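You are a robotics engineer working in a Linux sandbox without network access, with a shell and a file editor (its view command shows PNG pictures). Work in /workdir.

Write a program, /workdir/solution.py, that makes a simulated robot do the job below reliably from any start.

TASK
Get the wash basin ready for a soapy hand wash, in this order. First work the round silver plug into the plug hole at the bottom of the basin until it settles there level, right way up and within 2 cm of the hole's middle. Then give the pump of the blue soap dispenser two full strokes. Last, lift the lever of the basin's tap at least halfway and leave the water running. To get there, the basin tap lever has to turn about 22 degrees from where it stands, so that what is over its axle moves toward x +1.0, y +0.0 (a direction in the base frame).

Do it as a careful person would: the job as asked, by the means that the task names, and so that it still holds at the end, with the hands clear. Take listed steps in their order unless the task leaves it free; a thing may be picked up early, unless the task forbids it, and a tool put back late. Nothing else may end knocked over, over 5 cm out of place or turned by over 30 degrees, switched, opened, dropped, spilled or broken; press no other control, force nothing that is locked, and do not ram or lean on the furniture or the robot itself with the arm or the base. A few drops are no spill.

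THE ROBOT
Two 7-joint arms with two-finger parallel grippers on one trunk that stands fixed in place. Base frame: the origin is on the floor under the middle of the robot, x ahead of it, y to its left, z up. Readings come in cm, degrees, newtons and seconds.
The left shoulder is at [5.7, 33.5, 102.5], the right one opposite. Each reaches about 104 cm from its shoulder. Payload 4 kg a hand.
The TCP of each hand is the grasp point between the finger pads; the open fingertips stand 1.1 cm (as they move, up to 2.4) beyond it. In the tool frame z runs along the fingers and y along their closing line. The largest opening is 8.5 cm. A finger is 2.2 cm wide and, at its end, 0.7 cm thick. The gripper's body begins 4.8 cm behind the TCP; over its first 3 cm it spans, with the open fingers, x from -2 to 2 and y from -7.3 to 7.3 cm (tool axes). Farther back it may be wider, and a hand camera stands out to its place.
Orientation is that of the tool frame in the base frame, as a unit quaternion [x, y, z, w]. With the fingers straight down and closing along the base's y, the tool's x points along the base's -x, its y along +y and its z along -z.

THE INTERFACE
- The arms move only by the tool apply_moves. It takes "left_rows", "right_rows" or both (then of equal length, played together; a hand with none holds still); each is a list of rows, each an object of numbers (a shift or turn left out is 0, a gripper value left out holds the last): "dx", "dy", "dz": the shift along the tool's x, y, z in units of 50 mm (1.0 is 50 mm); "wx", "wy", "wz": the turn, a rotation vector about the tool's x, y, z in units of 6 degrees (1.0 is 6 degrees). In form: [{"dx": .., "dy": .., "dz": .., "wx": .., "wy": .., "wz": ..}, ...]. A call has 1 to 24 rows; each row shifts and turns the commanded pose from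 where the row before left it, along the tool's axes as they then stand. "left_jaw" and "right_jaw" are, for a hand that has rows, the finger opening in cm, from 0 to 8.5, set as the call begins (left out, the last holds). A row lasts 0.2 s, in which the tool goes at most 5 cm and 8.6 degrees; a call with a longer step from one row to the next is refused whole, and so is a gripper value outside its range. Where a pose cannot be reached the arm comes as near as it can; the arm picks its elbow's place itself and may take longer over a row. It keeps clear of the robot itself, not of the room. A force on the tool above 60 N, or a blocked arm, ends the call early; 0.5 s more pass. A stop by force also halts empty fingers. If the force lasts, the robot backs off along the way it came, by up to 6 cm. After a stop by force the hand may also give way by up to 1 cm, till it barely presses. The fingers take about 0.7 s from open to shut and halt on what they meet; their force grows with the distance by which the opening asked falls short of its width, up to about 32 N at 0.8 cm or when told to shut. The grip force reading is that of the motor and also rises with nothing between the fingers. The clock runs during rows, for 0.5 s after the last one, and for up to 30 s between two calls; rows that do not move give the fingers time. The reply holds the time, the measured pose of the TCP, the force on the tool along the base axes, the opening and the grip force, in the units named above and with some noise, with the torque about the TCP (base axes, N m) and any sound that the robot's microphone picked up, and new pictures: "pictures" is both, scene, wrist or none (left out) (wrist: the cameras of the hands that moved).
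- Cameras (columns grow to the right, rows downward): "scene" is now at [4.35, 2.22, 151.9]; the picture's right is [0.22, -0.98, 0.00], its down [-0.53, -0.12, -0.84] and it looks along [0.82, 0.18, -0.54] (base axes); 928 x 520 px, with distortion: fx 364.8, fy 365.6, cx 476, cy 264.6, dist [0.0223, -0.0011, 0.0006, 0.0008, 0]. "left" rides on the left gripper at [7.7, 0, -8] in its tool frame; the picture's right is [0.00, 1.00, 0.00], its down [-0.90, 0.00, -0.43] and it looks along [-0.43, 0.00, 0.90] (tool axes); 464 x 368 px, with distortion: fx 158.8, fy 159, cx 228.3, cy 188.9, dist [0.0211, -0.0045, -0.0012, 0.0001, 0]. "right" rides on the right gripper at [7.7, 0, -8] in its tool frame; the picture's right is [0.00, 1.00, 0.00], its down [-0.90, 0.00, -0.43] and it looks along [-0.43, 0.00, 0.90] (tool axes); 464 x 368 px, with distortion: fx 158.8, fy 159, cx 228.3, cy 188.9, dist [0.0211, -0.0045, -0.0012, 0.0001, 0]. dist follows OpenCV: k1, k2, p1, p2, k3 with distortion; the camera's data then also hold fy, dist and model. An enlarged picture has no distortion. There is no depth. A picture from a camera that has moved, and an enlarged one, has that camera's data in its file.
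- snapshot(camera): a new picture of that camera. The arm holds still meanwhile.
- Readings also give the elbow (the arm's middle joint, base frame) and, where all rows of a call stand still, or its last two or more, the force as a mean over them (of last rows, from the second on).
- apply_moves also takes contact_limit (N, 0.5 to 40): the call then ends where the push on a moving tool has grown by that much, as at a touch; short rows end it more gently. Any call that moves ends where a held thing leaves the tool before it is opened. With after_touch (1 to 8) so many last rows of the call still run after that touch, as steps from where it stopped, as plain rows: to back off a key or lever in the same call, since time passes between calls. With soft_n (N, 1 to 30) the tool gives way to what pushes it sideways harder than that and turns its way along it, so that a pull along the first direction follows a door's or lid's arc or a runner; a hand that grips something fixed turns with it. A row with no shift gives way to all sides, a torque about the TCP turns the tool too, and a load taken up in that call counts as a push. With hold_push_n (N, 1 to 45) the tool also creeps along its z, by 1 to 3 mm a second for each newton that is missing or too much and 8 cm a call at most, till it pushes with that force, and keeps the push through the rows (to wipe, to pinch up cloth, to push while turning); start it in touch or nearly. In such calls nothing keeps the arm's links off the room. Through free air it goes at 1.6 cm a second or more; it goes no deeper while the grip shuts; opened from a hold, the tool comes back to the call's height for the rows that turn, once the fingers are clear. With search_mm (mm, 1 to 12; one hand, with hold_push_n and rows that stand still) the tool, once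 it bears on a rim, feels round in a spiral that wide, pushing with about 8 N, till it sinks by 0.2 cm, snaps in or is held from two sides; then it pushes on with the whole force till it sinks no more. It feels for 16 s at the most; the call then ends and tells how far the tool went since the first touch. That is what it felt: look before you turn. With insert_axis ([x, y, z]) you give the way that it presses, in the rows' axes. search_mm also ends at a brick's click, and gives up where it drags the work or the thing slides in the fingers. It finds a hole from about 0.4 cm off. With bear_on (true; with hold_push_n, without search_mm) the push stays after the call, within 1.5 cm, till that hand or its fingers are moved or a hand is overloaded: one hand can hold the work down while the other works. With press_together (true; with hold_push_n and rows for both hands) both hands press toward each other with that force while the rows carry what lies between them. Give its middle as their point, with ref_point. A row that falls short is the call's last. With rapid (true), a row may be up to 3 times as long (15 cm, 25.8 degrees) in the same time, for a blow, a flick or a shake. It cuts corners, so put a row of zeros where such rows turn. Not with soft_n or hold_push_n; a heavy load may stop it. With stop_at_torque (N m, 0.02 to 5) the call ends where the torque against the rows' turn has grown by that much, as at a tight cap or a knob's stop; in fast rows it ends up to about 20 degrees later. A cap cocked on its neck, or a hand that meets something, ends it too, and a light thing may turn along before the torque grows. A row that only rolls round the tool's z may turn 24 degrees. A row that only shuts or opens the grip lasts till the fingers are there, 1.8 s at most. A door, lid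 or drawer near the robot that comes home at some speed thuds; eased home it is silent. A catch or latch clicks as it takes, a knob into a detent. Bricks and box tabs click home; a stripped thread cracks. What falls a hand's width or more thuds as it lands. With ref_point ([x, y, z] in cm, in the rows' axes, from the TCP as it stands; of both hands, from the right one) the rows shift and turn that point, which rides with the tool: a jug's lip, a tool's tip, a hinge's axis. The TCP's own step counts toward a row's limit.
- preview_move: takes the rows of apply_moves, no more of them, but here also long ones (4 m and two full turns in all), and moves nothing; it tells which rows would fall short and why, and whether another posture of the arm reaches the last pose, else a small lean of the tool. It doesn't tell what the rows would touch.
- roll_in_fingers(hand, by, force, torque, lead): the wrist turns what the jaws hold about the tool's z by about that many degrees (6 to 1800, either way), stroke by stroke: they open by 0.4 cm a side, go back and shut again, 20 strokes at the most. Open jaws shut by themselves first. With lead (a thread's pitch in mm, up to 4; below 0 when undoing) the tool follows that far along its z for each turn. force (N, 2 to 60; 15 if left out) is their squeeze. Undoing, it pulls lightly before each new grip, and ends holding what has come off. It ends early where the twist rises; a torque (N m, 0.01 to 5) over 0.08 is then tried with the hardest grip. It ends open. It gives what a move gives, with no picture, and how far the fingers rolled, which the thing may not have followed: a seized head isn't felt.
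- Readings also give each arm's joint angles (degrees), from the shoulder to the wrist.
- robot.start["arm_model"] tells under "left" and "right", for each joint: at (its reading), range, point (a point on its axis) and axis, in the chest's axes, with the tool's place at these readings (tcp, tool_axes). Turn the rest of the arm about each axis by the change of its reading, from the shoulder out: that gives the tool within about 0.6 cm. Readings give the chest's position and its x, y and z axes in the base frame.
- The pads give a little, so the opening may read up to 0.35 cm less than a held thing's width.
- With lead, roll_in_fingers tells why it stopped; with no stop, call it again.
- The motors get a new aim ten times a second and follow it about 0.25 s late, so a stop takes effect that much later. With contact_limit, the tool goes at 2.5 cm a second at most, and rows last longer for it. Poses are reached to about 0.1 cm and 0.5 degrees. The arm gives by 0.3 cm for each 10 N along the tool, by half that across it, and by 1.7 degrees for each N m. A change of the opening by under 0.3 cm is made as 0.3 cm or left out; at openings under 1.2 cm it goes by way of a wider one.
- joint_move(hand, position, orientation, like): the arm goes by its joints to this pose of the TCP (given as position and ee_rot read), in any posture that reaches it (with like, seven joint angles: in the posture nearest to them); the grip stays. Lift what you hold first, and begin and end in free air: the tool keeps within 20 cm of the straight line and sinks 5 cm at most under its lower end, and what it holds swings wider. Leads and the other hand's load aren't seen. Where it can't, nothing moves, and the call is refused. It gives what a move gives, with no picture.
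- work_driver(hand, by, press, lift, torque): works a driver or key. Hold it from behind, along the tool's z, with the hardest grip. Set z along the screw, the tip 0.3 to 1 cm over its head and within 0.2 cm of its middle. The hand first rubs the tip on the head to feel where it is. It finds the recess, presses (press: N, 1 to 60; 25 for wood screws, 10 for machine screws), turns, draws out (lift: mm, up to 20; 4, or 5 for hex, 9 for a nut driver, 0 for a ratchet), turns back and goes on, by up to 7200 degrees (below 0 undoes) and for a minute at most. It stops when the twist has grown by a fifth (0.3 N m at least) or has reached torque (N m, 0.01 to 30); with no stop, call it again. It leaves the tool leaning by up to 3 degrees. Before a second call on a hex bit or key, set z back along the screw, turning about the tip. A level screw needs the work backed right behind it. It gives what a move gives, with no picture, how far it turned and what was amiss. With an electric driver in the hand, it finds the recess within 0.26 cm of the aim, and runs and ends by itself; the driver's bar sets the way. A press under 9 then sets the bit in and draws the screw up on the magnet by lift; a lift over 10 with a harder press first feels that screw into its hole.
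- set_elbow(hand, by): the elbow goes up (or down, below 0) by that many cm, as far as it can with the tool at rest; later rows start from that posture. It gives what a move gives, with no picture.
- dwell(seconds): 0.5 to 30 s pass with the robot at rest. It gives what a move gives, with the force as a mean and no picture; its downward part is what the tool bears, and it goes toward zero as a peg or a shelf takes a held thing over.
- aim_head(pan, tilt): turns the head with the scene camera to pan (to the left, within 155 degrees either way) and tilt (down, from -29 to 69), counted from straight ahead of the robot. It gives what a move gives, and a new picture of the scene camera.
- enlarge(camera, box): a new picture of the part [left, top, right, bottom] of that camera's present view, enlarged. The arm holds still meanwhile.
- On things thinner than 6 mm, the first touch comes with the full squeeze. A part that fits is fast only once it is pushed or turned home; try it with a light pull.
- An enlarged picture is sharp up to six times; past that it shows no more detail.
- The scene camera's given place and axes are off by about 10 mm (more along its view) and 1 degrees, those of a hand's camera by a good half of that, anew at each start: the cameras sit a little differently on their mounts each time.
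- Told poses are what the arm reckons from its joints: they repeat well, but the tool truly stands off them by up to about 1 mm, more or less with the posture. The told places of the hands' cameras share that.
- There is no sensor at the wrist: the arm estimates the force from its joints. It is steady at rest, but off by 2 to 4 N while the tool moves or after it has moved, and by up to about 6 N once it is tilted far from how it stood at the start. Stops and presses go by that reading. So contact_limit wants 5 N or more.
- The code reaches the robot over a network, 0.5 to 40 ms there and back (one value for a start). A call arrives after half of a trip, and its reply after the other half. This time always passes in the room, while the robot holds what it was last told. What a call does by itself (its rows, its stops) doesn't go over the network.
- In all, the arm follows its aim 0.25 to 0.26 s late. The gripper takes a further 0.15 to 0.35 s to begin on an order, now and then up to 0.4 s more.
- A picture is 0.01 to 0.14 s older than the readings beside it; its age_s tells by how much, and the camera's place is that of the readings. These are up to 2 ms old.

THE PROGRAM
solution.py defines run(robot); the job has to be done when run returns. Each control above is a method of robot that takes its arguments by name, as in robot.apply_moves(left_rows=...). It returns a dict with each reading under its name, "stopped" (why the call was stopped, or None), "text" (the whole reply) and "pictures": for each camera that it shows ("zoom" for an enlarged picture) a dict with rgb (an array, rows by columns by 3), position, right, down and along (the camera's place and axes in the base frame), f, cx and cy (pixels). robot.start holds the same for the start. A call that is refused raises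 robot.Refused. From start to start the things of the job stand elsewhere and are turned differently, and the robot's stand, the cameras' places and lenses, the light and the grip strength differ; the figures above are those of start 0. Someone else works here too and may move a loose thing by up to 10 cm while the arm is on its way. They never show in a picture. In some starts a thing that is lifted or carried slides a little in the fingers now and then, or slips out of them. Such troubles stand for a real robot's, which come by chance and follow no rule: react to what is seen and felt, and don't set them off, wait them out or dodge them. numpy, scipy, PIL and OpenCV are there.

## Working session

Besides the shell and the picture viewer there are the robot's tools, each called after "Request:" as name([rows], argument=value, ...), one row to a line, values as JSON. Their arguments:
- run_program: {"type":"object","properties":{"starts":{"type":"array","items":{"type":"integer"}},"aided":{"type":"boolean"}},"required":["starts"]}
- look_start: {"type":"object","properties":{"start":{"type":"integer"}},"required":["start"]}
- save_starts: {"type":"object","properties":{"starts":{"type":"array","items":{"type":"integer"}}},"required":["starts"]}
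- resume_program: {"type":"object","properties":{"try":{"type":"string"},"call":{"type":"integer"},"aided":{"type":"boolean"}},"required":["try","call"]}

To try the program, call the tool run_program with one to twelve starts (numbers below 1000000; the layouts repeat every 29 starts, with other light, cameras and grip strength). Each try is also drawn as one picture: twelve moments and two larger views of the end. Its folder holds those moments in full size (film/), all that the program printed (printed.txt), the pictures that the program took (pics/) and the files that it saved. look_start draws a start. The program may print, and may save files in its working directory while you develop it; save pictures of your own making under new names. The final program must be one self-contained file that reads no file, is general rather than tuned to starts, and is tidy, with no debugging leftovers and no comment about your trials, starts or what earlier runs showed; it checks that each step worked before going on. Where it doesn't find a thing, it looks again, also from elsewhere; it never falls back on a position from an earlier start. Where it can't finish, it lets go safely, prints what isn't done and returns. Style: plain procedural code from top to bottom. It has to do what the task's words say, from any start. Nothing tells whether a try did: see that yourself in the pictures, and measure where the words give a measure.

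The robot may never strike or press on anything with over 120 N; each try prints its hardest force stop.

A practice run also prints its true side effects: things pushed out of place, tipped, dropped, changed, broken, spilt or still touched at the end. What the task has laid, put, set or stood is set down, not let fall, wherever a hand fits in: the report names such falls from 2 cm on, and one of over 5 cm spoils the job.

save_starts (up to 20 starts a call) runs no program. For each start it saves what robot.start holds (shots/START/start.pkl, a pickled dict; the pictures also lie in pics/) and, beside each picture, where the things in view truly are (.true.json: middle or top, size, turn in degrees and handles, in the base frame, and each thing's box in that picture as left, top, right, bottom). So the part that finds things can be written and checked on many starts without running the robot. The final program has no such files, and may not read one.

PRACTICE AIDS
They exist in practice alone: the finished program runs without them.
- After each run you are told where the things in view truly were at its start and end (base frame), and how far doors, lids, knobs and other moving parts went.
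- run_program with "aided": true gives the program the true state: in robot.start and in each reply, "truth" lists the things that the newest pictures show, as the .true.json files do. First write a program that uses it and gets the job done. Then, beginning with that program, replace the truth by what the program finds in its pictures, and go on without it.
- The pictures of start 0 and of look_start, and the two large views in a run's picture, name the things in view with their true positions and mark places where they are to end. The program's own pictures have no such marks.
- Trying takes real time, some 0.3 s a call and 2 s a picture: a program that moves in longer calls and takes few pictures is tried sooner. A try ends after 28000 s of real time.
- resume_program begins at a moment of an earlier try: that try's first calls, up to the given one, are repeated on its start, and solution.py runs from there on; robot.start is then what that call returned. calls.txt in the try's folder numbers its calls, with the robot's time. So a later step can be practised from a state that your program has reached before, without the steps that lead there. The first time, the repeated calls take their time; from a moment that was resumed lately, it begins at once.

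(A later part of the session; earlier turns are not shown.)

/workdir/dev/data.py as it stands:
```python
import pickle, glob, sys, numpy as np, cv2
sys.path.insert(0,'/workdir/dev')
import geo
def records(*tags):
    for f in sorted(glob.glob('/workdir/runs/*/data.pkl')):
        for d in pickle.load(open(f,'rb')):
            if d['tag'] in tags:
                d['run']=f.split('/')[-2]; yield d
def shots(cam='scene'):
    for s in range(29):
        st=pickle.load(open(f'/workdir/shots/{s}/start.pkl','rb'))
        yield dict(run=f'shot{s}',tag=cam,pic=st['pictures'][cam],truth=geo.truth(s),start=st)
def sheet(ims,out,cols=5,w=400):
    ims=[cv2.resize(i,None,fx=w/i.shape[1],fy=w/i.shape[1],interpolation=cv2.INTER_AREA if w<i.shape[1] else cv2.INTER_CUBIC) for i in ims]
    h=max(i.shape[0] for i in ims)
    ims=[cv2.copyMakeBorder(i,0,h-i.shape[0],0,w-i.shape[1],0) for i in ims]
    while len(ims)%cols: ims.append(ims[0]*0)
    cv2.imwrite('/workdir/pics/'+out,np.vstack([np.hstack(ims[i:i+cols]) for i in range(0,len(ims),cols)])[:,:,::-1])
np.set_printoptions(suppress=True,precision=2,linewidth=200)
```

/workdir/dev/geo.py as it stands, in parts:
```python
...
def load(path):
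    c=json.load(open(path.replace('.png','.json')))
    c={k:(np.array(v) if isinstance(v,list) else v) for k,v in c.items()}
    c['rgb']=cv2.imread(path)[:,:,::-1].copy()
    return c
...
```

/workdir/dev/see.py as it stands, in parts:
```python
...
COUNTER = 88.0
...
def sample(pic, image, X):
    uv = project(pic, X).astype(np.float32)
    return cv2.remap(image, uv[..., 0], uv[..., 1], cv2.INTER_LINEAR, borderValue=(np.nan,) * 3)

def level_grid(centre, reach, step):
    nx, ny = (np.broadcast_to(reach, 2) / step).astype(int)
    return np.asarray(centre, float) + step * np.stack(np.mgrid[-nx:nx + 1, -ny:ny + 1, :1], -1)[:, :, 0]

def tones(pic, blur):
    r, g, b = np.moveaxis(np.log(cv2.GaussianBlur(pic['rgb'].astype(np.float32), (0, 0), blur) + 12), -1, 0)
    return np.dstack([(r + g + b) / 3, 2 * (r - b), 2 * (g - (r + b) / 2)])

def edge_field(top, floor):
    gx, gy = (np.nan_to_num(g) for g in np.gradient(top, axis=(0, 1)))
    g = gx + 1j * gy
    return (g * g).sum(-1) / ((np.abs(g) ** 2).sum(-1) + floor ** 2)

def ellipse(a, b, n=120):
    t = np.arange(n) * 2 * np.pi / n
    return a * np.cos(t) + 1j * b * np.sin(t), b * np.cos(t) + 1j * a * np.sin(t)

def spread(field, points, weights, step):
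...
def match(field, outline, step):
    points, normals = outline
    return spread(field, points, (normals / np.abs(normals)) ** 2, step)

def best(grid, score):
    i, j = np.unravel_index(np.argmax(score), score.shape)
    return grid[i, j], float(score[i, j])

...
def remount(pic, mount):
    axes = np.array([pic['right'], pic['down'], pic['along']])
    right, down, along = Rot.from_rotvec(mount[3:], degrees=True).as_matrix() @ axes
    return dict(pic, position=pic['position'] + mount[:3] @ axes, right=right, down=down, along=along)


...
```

```bash
cd /workdir/dev && cat >> see.py <<'E'

def plug_maps(pic, centre, reach, step, floor=0.015):
    grid = level_grid(centre, np.add(reach, 3), step)
    top = sample(pic, tones(pic, 0.8), grid)
    field = edge_field(top, floor)
    rim = match(field, ellipse(2.65, 2.65), step)
    rays = -sum(match(field, ellipse(r, r), step) for r in (0.9, 1.4, 1.9)) / 3
    warm = np.nan_to_num(top[..., 1]) + 0j
    ring = lambda r: spread(warm, ellipse(r, r)[0], np.ones(120), step)
    grey = ring(3.4) - (ring(1.) + ring(2.)) / 2
    return grid, rim, rays, grey
E
cat > t8.py <<'E'
from data import *
from see import *
M=pickle.load(open('mounts.pkl','rb'))
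ims=[]
for d in list(records('head','head_left','plug_far','plug_near','plug_zoom','held','held2','held_zoom','seated','seated_zoom')):
    T=d['truth']['basin plug']; P=np.array(T['centre'])+[0,0,.85]
    pic=d['pic'] if not d['hand'] else remount(d['pic'],M[d['run'],d['hand']])
    reach,step={'head':(40,.25),'head_left':(30,.15),'plug_far':(14,.1),'plug_near':(12,.08),'held':(3,.08),'held2':(3,.08),'seated':(4,.08)}.get(d['tag'],(3,.04))
    grid,rim,rays,grey=plug_maps(pic,P,reach,step)
    S=rim+.5*rays+.5*np.clip(grey,-.3,.3)
    c,s=best(grid,S); i=np.unravel_index(S.argmax(),S.shape)
    far=np.linalg.norm(grid-c,axis=-1)>2
    c2,s2=best(grid,S*far)
    print(d['run'],'%-11s'%d['tag'],(c-P)[:2],'S %.2f rim %.2f rays %.2f grey %.2f | second %.2f'%(s,rim[i],rays[i],grey[i],s2),(c2-P)[:2])
E
python t8.py | sort -k2,2 -s
```

```text
011_start2 head        [-28.25  35.5 ] S 0.55 rim 0.42 rays 0.15 grey 0.10 | second 0.53 [ 4.5 -1. ]
011_start24 head        [-34.   -33.75] S 0.77 rim 0.92 rays -0.28 grey -0.02 | second 0.55 [-0.75  0.75]
011_start27 head        [-37.75 -33.5 ] S 0.77 rim 0.95 rays -0.35 grey 0.00 | second 0.56 [-33.  38.]
011_start8 head        [-3. -3.] S 0.70 rim 0.76 rays -0.11 grey -0.01 | second 0.53 [-29.5   22.25]
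017_start1 head        [-13.75  30.5 ] S 0.57 rim 0.40 rays 0.22 grey 0.11 | second 0.49 [ 0.  -1.5]
017_start3 head        [0.   0.75] S 0.78 rim 0.85 rays -0.07 grey -0.07 | second 0.73 [-26.5  -39.25]
017_start5 head        [-2.    1.25] S 0.66 rim 0.71 rays -0.10 grey -0.00 | second 0.51 [-4.    0.25]
011_start2 head_left   [ 4.05 -1.35] S 0.81 rim 0.84 rays 0.02 grey -0.07 | second 0.43 [ 1.95 -1.8 ]
011_start24 head_left   [-1.2  0.6] S 0.72 rim 0.78 rays 0.00 grey -0.12 | second 0.43 [-3.3  0.6]
011_start27 head_left   [0.75 1.5 ] S 0.77 rim 0.80 rays 0.01 grey -0.06 | second 0.44 [-1.5  0.9]
011_start8 head_left   [-3.   -3.15] S 0.83 rim 0.85 rays -0.01 grey -0.04 | second 0.36 [-19.65   9.3 ]
017_start1 head_left   [ 1.5  -0.75] S 0.84 rim 0.82 rays 0.07 grey -0.03 | second 0.47 [-0.3 -1.8]
017_start3 head_left   [-0.15  0.75] S 0.91 rim 0.95 rays 0.03 grey -0.10 | second 0.40 [-2.1 -0.3]
017_start5 head_left   [-1.95  1.65] S 0.79 rim 0.77 rays 0.05 grey -0.01 | second 0.48 [-3.9  1.2]
011_start2 held        [0.08 0.16] S 0.73 rim 0.60 rays 0.17 grey 0.09 | second 0.58 [-2.4  -0.16]
011_start24 held        [-0.08  0.72] S 0.48 rim 0.43 rays 0.02 grey 0.06 | second 0.35 [ 1.44 -0.72]
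011_start27 held        [0.16 0.08] S 0.72 rim 0.60 rays 0.22 grey 0.01 | second 0.42 [-1.28 -2.16]
011_start8 held        [0.16 0.32] S 0.73 rim 0.58 rays 0.16 grey 0.15 | second 0.51 [-2.4  0. ]
011_start2 held2       [0.4  0.24] S 0.59 rim 0.57 rays 0.14 grey -0.09 | second 0.38 [-2.48  0.  ]
011_start24 held2       [0.32 0.48] S 0.46 rim 0.46 rays 0.08 grey -0.08 | second 0.27 [0.72 4.64]
011_start27 held2       [0.32 0.64] S 0.51 rim 0.51 rays 0.08 grey -0.07 | second 0.31 [-2.16  0.56]
011_start8 held2       [-0.16 -0.08] S 0.58 rim 0.55 rays 0.16 grey -0.11 | second 0.24 [ 1.6  -1.04]
011_start2 held_zoom   [ 0.24 -0.04] S 0.43 rim 0.41 rays 0.13 grey -0.09 | second 0.26 [-2.44  0.28]
011_start24 held_zoom   [ 0.24 -0.08] S 0.30 rim 0.32 rays 0.08 grey -0.11 | second 0.22 [-1.2  -4.16]
011_start27 held_zoom   [0.32 0.08] S 0.38 rim 0.38 rays 0.10 grey -0.10 | second 0.19 [-2.44  0.68]
011_start8 held_zoom   [ 0.16 -0.04] S 0.44 rim 0.46 rays 0.07 grey -0.10 | second 0.26 [-3.08  0.6 ]
011_start2 plug_far    [ 0.1 -0.1] S 1.03 rim 0.84 rays 0.32 grey 0.06 | second 0.39 [-5.8  6. ]
011_start24 plug_far    [-0.3  0.1] S 0.81 rim 0.63 rays 0.31 grey 0.04 | second 0.44 [-7.4  8.1]
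011_start27 plug_far    [0.1 0.1] S 0.77 rim 0.66 rays 0.21 grey 0.01 | second 0.45 [-5.3  8.6]
011_start8 plug_far    [ 0.  -0.1] S 1.05 rim 0.78 rays 0.37 grey 0.17 | second 0.46 [-8.9 -6.1]
011_start2 plug_near   [ 0.08 -0.08] S 1.09 rim 0.82 rays 0.43 grey 0.11 | second 0.54 [ -6.72 -11.76]
011_start24 plug_near   [-0.24  0.08] S 0.78 rim 0.58 rays 0.29 grey 0.11 | second 0.46 [-7.52 11.84]
011_start27 plug_near   [-3.6   4.56] S 0.53 rim 0.37 rays 0.17 grey 0.16 | second 0.46 [0.08 0.  ]
011_start8 plug_near   [ 0.08 -0.08] S 1.05 rim 0.77 rays 0.35 grey 0.22 | second 0.51 [-7.04 12.32]
011_start2 plug_zoom   [ 0.04 -0.04] S 0.92 rim 0.73 rays 0.26 grey 0.12 | second 0.31 [-2.32  0.88]
011_start24 plug_zoom   [-0.12  0.08] S 0.58 rim 0.43 rays 0.18 grey 0.12 | second 0.26 [-1.32 -2.24]
011_start27 plug_zoom   [ 0.08 -0.12] S 0.46 rim 0.37 rays 0.06 grey 0.12 | second 0.29 [ 0.24 -2.36]
011_start8 plug_zoom   [0.04 0.08] S 0.78 rim 0.56 rays 0.24 grey 0.22 | second 0.24 [-0.36 -2.6 ]
011_start2 seated      [-0.08 -0.08] S 0.97 rim 0.85 rays 0.30 grey -0.05 | second 0.40 [-2.64  0.64]
011_start24 seated      [-0.08  0.24] S 0.90 rim 0.80 rays 0.25 grey -0.05 | second 0.35 [-2.56 -0.24]
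011_start27 seated      [0.16 0.  ] S 0.71 rim 0.63 rays 0.18 grey -0.03 | second 0.31 [-2.88  0.56]
011_start8 seated      [0.   0.16] S 0.97 rim 0.85 rays 0.27 grey -0.04 | second 0.39 [-2.64  0.16]
011_start2 seated_zoom [-0.08 -0.08] S 0.93 rim 0.82 rays 0.26 grey -0.03 | second 0.29 [-2.8   0.48]
011_start24 seated_zoom [-0.44  0.12] S 0.74 rim 0.70 rays 0.12 grey -0.04 | second 0.26 [-2.72  1.68]
011_start27 seated_zoom [0.2  0.08] S 0.69 rim 0.64 rays 0.12 grey -0.02 | second 0.24 [-2.96  0.64]
011_start8 seated_zoom [-0.08  0.  ] S 0.86 rim 0.78 rays 0.20 grey -0.03 | second 0.30 [-2.64  0.32]
```

```bash
cd /workdir/dev && cat > t9.py <<'E'
from data import *
from see import *
M=pickle.load(open('mounts.pkl','rb'))
ims=[]
def topview(pic,C,reach,step):
    g=level_grid(C,reach,step); im=np.nan_to_num(sample(pic,pic['rgb'].astype(np.float32),g))
    im=np.clip(im[::-1,::-1]*1.3,0,255).astype(np.uint8).copy()
    n=im.shape[0]//2;m=im.shape[1]//2
    for i in range(-20,21):
        for j in range(-20,21): cv2.circle(im,(int(m+j/step),int(n+i/step)),1,(255,0,0) if i or j else (0,255,0),-1)
    return im
for d in records('pump_near_zoom'):
    U=np.array(d['truth']['soap dispenser pump']['handles'][0]); pic=remount(d['pic'],M[d['run'],d['hand']])
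    for z in (106.3,105.2,103.6,101.7): ims.append(topview(pic,[U[0],U[1],z],4,0.02))
for d in records('tap_zoom'):
    piv=np.array(d['truth']['basin tap lever']['pivot']); pic=remount(d['pic'],M[d['run'],d['hand']])
    ims.append(topview(pic,[piv[0]-3,piv[1],96.7],8,0.04))
sheet(ims,'a.png',4,400)
E
python t9.py
```

```text
(no output)
```

View /workdir/pics/a.png

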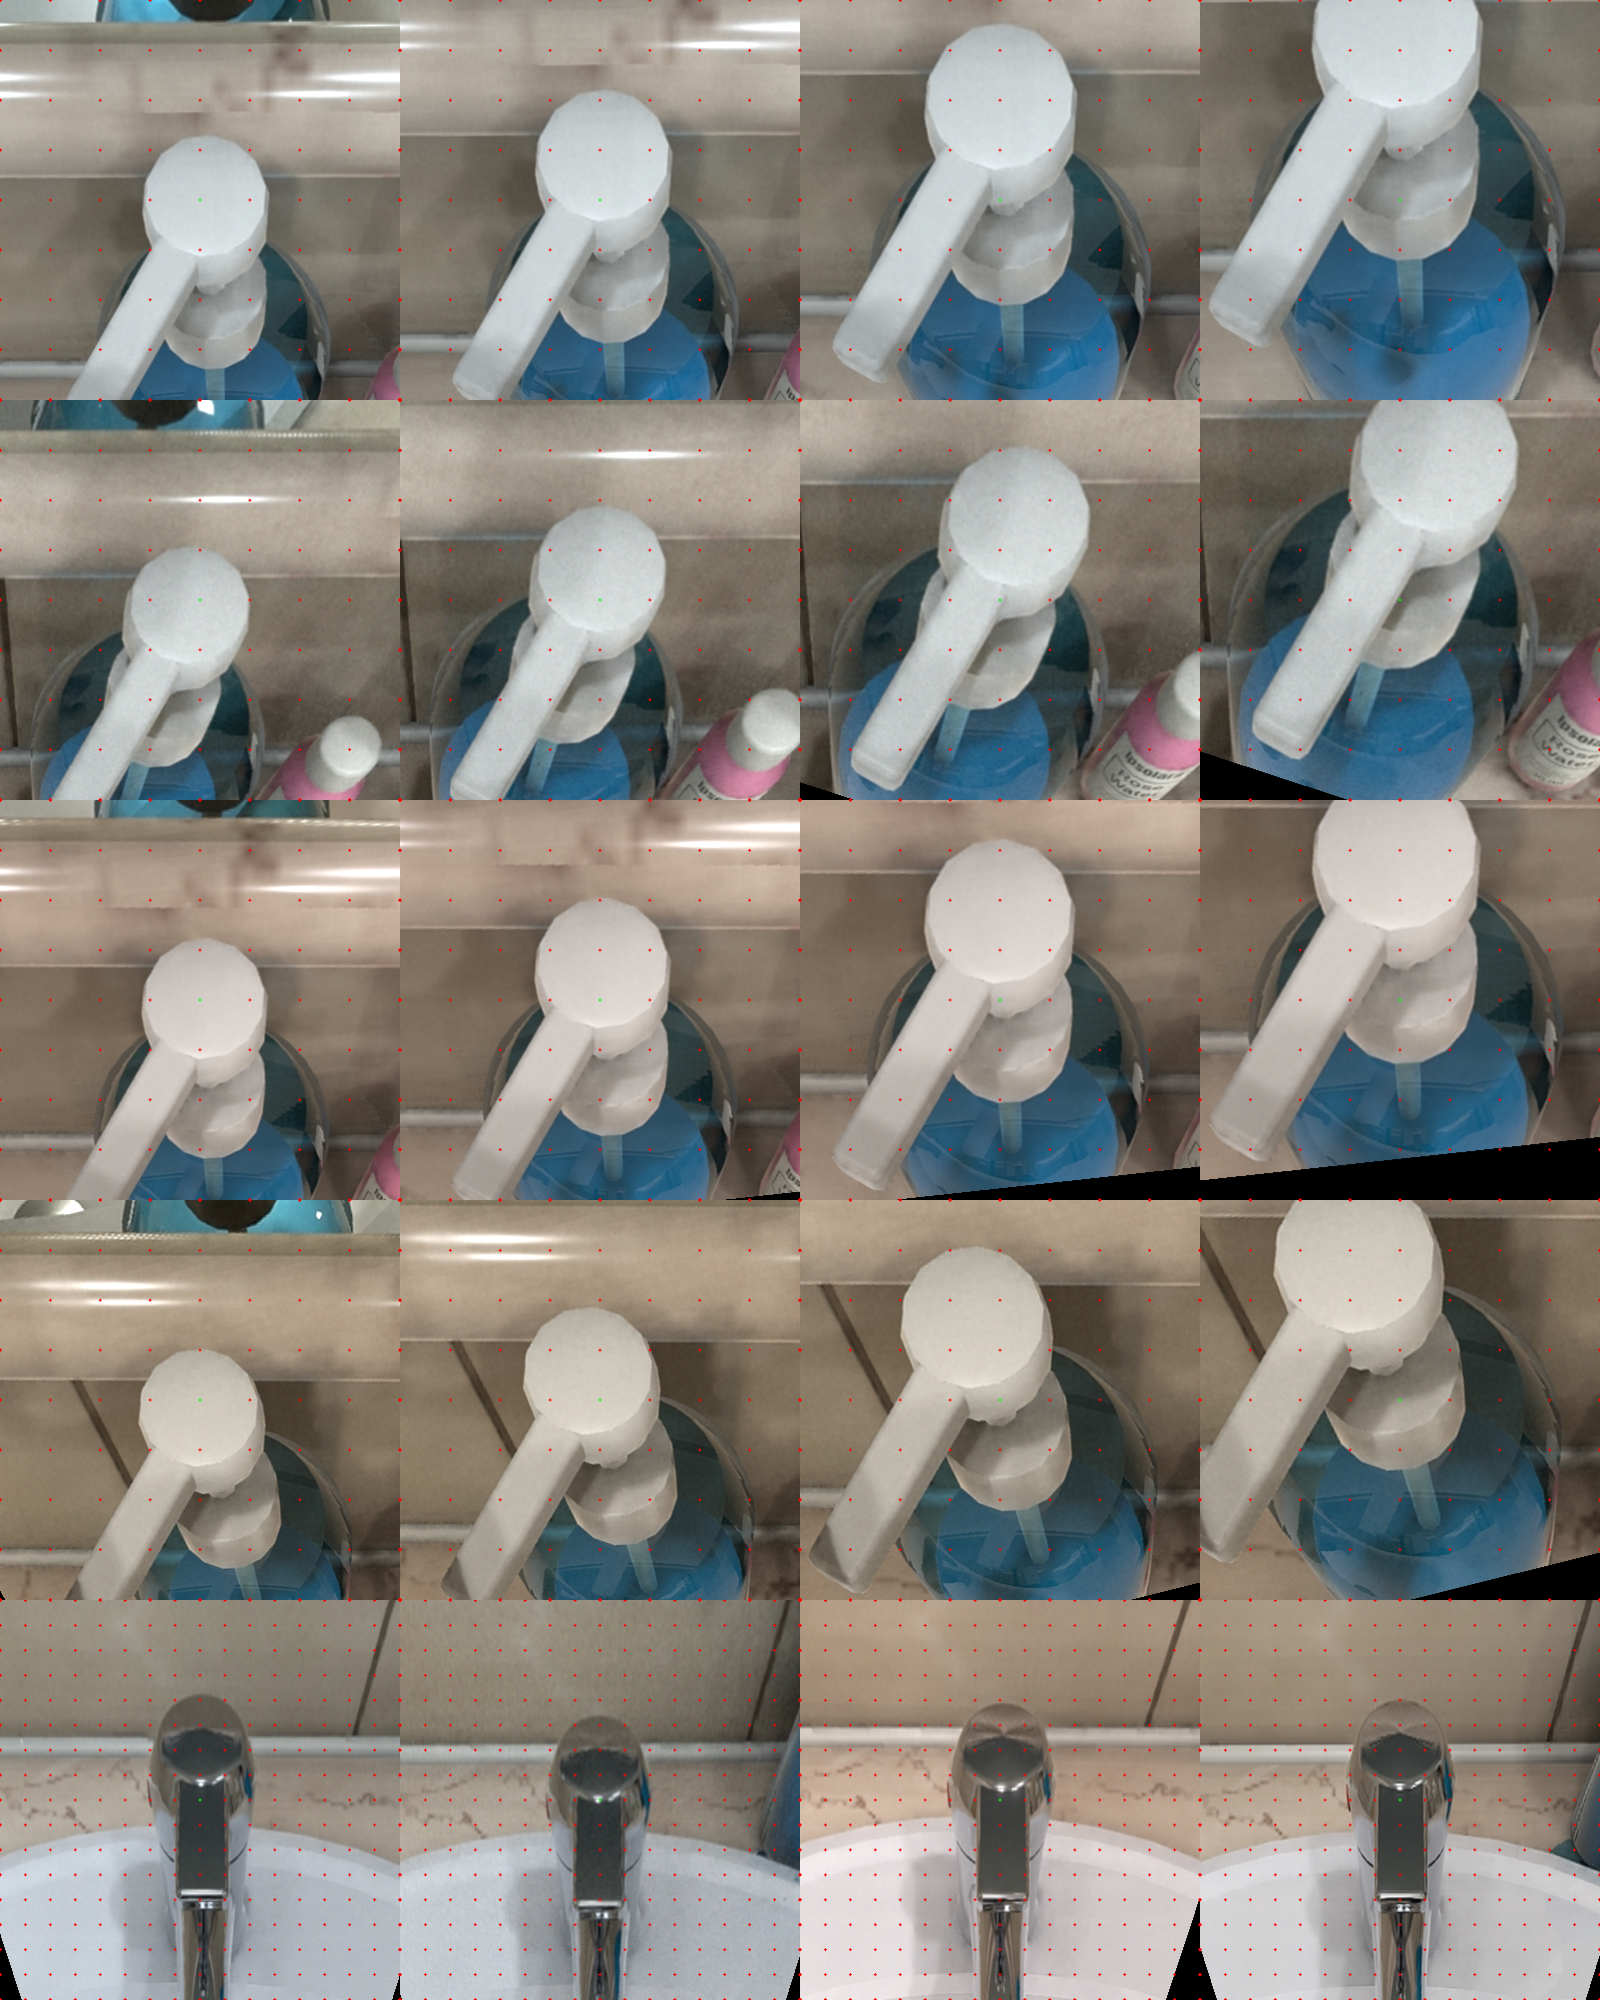

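```bash
cd /workdir/dev && cat >> see.py <<'E'

def on_level(pic, uv, z):
    K = np.array([[pic['f'], 0, pic['cx']], [0, pic.get('fy', pic['f']), pic['cy']], [0, 0, 1]])
    x, y = cv2.undistortPoints(np.array([[uv]], float), K, np.asarray(pic.get('dist', np.zeros(5)), float)).ravel()
    ray = x * pic['right'] + y * pic['down'] + pic['along']
    return pic['position'] + ray * (z - pic['position'][2]) / min(ray[2], -1e-3)

def blue_blobs(pic):
    rgb = cv2.GaussianBlur(pic['rgb'].astype(np.float32), (0, 0), 0.8)
    r, g, b = np.moveaxis(rgb + 6, -1, 0)
    mask = np.uint8((b > 1.7 * r) & (b > 1.12 * g) & (b > 50))
    n, _, stats, mid = cv2.connectedComponentsWithStats(mask)
    out = []
    for s, uv in zip(stats[1:], mid[1:]):
        X = on_level(pic, uv, COUNTER + 6)
        out.append((s[4] * (((X - pic['position']) @ pic['along']) / pic['f']) ** 2, X))
    return sorted(out, key=lambda o: -o[0])

def pump_maps(pic, centre, reach, step):
    tone = tones(pic, 0.8)
    grid = level_grid([*centre[:2], 106.3], reach + 2, step)
    top = sample(pic, tone, grid)
    head = match(edge_field(top, 0.015), ellipse(1.18, 1.18), step)
    pale = np.nan_to_num(top[..., 0] - 0.7 * top[..., 1]) + 0j
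    ring = lambda r: spread(pale, ellipse(r, r)[0], np.ones(120), step)
    white = (ring(0.4) + ring(0.9)) / 2 - ring(1.6)
    low = sample(pic, tone, grid - [0, 0, 4.4])
    points, normals = ellipse(1.42, 1.42)
    front = (points / complex(*(pic['position'] - centre)[:2])).real > 0
    collar = match(edge_field(low, 0.03), (points[front], normals[front]), step)
    return grid, head, white, collar

def lever_maps(pic, pivot, reach, step):
    grid = level_grid(pivot + [0, 0, 1.8], reach + 8, step)
    field = edge_field(sample(pic, tones(pic, 0.8), grid), 0.03)
    side = np.linspace(-6.6, -3.3, 30)
    sides = match(field, (np.r_[side + 1j, side - 1j], np.full(60, 1j)), step)
    end = match(field, (-6.75 + 1j * np.linspace(-0.8, 0.8, 16), np.ones(16) + 0j), step)
    points, normals = ellipse(1.7, 1.7)
    cap = match(field, (points - 0.6, normals), step)
    return grid, sides, end, cap
E
cat > t10.py <<'E'
from data import *
from see import *
M=pickle.load(open('mounts.pkl','rb'))
def cam(d): return d['pic'] if not d.get('hand') else remount(d['pic'],M[d['run'],d['hand']])
for d in list(records('head','pump_far','pump_near'))+list(shots()):
    if 'soap dispenser' not in d['truth']: print(d['run'],'not in view', [(round(a),X.round()) for a,X in blue_blobs(cam(d))[:2]]); continue
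    D=np.array(d['truth']['soap dispenser']['centre'])
    print(d['run'],d['tag'],[(round(a),(X-D)[:2].round(1)) for a,X in blue_blobs(cam(d)) if a>2 and abs(X-D).max()<90][:3])
for d in records('pump_far','pump_far_zoom','pump_near','pump_near_zoom','pump_after'):
    U=np.array(d['truth']['soap dispenser pump']['handles'][0])
    grid,a,b,c=pump_maps(cam(d),U,5,.05); S=a+np.clip(b,-1,.5)+.6*c
    X,s=best(grid,S); i=np.unravel_index(S.argmax(),S.shape); X2,s2=best(grid,S*(np.linalg.norm(grid-X,axis=-1)>1))
    print(d['run'],'%-14s'%d['tag'],(X-U)[:2],'S %.2f head %.2f white %.2f collar %.2f second %.2f'%(s,a[i],b[i],c[i],s2),(X2-U)[:2])
for d in records('tap','tap_zoom','tap_open','tap_open_zoom'):
    U=np.array(d['truth']['basin tap lever']['pivot'])
    grid,a,b,c=lever_maps(cam(d),U,2,.08); S=(a+.5*b+.5*c)*(np.abs(grid-U)[...,:2].max(-1)<2)
    X,s=best(grid,S); i=np.unravel_index(S.argmax(),S.shape); X2,s2=best(grid,S*(np.linalg.norm(grid-X,axis=-1)>.8))
    print(d['run'],'%-14s'%d['tag'],(X-U)[:2],'S %.2f sides %.2f end %.2f cap %.2f second %.2f'%(s,a[i],b[i],c[i],s2),(X2-U)[:2])
E
python t10.py | sed 's/array//g' | sort -k2,2 -s
```

```text
011_start2 not in view [(177, ([164., 196.,  94.])), (51, ([101., -33.,  94.]))]
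011_start24 not in view [(131, ([140., 173.,  94.])), (44, ([ 83., -58.,  94.]))]
011_start27 not in view [(44, ([170., 221.,  94.])), (39, ([ 98., -19.,  94.]))]
011_start8 not in view [(66, ([141., 181.,  94.])), (37, ([ 95., -11.,  94.]))]
017_start1 not in view [(148, ([154., 192.,  94.])), (43, ([100., -24.,  94.]))]
017_start3 not in view [(42, ([ 98., -17.,  94.]))]
017_start5 not in view [(35, ([ 96., -17.,  94.]))]
shot0 not in view [(139, ([152., 197.,  94.])), (45, ([102., -21.,  94.]))]
shot1 not in view [(122, ([162., 201.,  94.])), (37, ([100., -24.,  94.]))]
shot2 not in view [(173, ([164., 197.,  94.])), (37, ([103., -34.,  94.]))]
shot3 not in view [(107, ([151., 202.,  94.])), (17, ([100., -16.,  94.]))]
shot4 not in view [(145, ([149., 191.,  94.])), (47, ([ 96., -16.,  94.]))]
shot5 not in view [(34, ([ 97., -17.,  94.]))]
shot6 not in view [(16, ([ 93., -14.,  94.]))]
shot7 not in view [(3, ([ 97., -12.,  94.]))]
shot8 not in view [(36, ([ 96., -11.,  94.]))]
shot9 not in view [(136, ([145., 194.,  94.])), (19, ([98., -7., 94.]))]
shot10 not in view [(41, ([ 97., -14.,  94.]))]
shot11 not in view [(120, ([150., 195.,  94.])), (45, ([ 95., -17.,  94.]))]
shot12 not in view [(30, ([100., -32.,  94.]))]
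shot13 not in view [(113, ([146., 198.,  94.])), (37, ([ 99., -10.,  94.]))]
shot14 not in view [(106, ([140., 182.,  94.])), (31, ([ 95., -14.,  94.]))]
shot15 not in view [(40, ([ 82., -60.,  94.])), (26, ([101.,  63.,  94.]))]
shot16 not in view [(112, ([163., 209.,  94.])), (43, ([101., -15.,  94.]))]
shot17 not in view [(47, ([101., -11.,  94.]))]
shot18 not in view [(91, ([148., 189.,  94.])), (38, ([100., -12.,  94.]))]
shot19 not in view [(118, ([139., 177.,  94.])), (14, ([103., -25.,  94.]))]
shot20 not in view [(105, ([147., 188.,  94.])), (8, ([ 91., -20.,  94.]))]
shot21 not in view [(110, ([148., 189.,  94.])), (51, ([ 98., -17.,  94.]))]
shot22 not in view [(133, ([154., 202.,  94.])), (46, ([101., -21.,  94.]))]
shot23 not in view [(142, ([158., 203.,  94.])), (49, ([ 99., -15.,  94.]))]
shot24 not in view [(41, ([ 83., -58.,  94.])), (6, ([104.,  70.,  94.]))]
shot25 not in view [(39, ([ 99., -10.,  94.]))]
shot26 not in view [(125, ([150., 196.,  94.])), (40, ([ 99., -17.,  94.]))]
shot27 not in view [(40, ([ 98., -19.,  94.])), (28, ([172., 226.,  94.]))]
shot28 not in view [(125, ([152., 192.,  94.])), (46, ([ 98., -16.,  94.]))]
011_start2 pump_after     [ 0.25 -0.05] S 1.49 head 0.60 white 0.37 collar 0.87 second 1.05 [ 3.95 -5.55]
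011_start24 pump_after     [-0.85  0.85] S 1.17 head 0.55 white 0.38 collar 0.40 second 0.91 [-5.5  1.5]
011_start27 pump_after     [-0.2  0. ] S 1.51 head 0.59 white 0.41 collar 0.85 second 1.07 [ 3.95 -5.85]
011_start8 pump_after     [-0.15  0.05] S 1.27 head 0.46 white 0.32 collar 0.83 second 1.01 [-4.2 -0.9]
011_start2 pump_far [(33, ([ 0.9, -0.1]))]
011_start24 pump_far [(29, ([ 0.2, -0. ]))]
011_start27 pump_far [(27, ([0.8, 0. ]))]
011_start8 pump_far [(24, ([0.6, 0.4]))]
011_start2 pump_far       [ 0.25 -0.1 ] S 1.47 head 0.60 white 0.37 collar 0.83 second 1.08 [ 4.35 -5.8 ]
011_start24 pump_far       [-0.3   0.15] S 1.04 head 0.45 white 0.35 collar 0.40 second 0.94 [-6.2  -1.65]
011_start27 pump_far       [ 0.05 -0.05] S 1.55 head 0.63 white 0.40 collar 0.87 second 0.93 [-5.8 -1.5]
011_start8 pump_far       [-0.1   0.05] S 1.22 head 0.44 white 0.30 collar 0.80 second 0.93 [-4.  -0.9]
011_start2 pump_far_zoom  [ 0.2  -0.15] S 1.78 head 0.80 white 0.41 collar 0.96 second 1.08 [ 4.8 -5.7]
011_start24 pump_far_zoom  [-0.3   0.15] S 1.35 head 0.63 white 0.41 collar 0.52 second 1.01 [ 3.4 -1. ]
011_start27 pump_far_zoom  [ 0.05 -0.1 ] S 1.81 head 0.79 white 0.43 collar 0.97 second 1.04 [-5.85 -1.5 ]
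011_start8 pump_far_zoom  [-0.15  0.  ] S 1.56 head 0.72 white 0.31 collar 0.90 second 0.94 [-4.1 -1. ]
011_start2 pump_near [(26, ([ 0.5, -0.2])), (2, ([17.7,  3.1]))]
011_start24 pump_near [(14, ([-0.3, -0.9])), (2, ([16.7,  1.7]))]
011_start27 pump_near [(19, ([ 0.4, -0.5]))]
011_start8 pump_near [(15, ([0.2, 0.3]))]
011_start2 pump_near      [ 0.15 -0.1 ] S 1.70 head 0.74 white 0.57 collar 0.76 second 1.24 [-4.35 -0.85]
011_start24 pump_near      [-0.05  0.25] S 1.55 head 0.75 white 0.56 collar 0.50 second 1.41 [-4.3  0.9]
011_start27 pump_near      [ 0.05 -0.1 ] S 1.71 head 0.76 white 0.59 collar 0.75 second 1.24 [-4.1  -0.65]
011_start8 pump_near      [-0.15  0.05] S 1.85 head 0.83 white 0.62 collar 0.88 second 1.16 [-4.15 -1.65]
011_start2 pump_near_zoom [ 0.1 -0.1] S 1.80 head 0.82 white 0.61 collar 0.79 second 0.95 [-4.35 -0.95]
011_start24 pump_near_zoom [-0.1  0.2] S 1.65 head 0.84 white 0.56 collar 0.52 second 1.00 [-4.05  0.8 ]
011_start27 pump_near_zoom [ 0.05 -0.1 ] S 1.78 head 0.83 white 0.58 collar 0.75 second 0.87 [ 0.2  -4.05]
011_start8 pump_near_zoom [-0.15  0.05] S 1.80 head 0.84 white 0.64 collar 0.77 second 0.88 [ 4.9 -1.2]
011_start2 tap            [0.32 0.  ] S 1.61 sides 0.90 end 0.84 cap 0.58 second 1.02 [-0.72 -0.08]
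011_start24 tap            [-0.16  0.08] S 1.51 sides 0.90 end 0.86 cap 0.36 second 1.05 [-0.96  0.  ]
011_start27 tap            [ 0.08 -0.08] S 1.55 sides 0.91 end 0.79 cap 0.49 second 0.90 [-0.72 -0.16]
011_start8 tap            [0.16 0.  ] S 1.64 sides 0.92 end 0.87 cap 0.56 second 1.01 [-0.8  0. ]
011_start2 tap_open       [1.2  0.72] S 0.65 sides 0.56 end 0.24 cap -0.06 second 0.57 [ 1.12 -0.56]
011_start24 tap_open       [0.72 0.88] S 0.61 sides 0.52 end 0.18 cap -0.01 second 0.51 [ 0.8  -0.56]
011_start27 tap_open       [1.12 0.8 ] S 0.56 sides 0.50 end 0.20 cap -0.07 second 0.47 [-1.92 -0.4 ]
011_start8 tap_open       [0.96 0.8 ] S 0.68 sides 0.49 end 0.36 cap 0.03 second 0.58 [1.04 0.  ]
011_start2 tap_open_zoom  [0.88 0.16] S 0.70 sides 0.30 end 0.46 cap 0.34 second 0.64 [ 0.88 -0.72]
011_start24 tap_open_zoom  [0.64 0.64] S 0.65 sides 0.44 end 0.34 cap 0.09 second 0.61 [ 0.64 -0.56]
011_start27 tap_open_zoom  [ 0.88 -0.64] S 0.57 sides 0.41 end 0.27 cap 0.05 second 0.48 [-1.92 -0.48]
011_start8 tap_open_zoom  [0.72 0.  ] S 0.75 sides 0.34 end 0.57 cap 0.25 second 0.52 [ 1.92 -0.88]
011_start2 tap_zoom       [ 0.16 -0.08] S 1.77 sides 0.92 end 0.94 cap 0.77 second 0.99 [-0.64 -0.16]
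011_start24 tap_zoom       [-0.48  0.08] S 1.48 sides 0.86 end 0.85 cap 0.39 second 0.71 [0.32 0.  ]
011_start27 tap_zoom       [ 0.   -0.16] S 1.62 sides 0.93 end 0.91 cap 0.47 second 0.97 [-0.8  -0.08]
011_start8 tap_zoom       [ 0.   -0.08] S 1.68 sides 0.92 end 0.91 cap 0.60 second 1.02 [-0.8  0. ]
```

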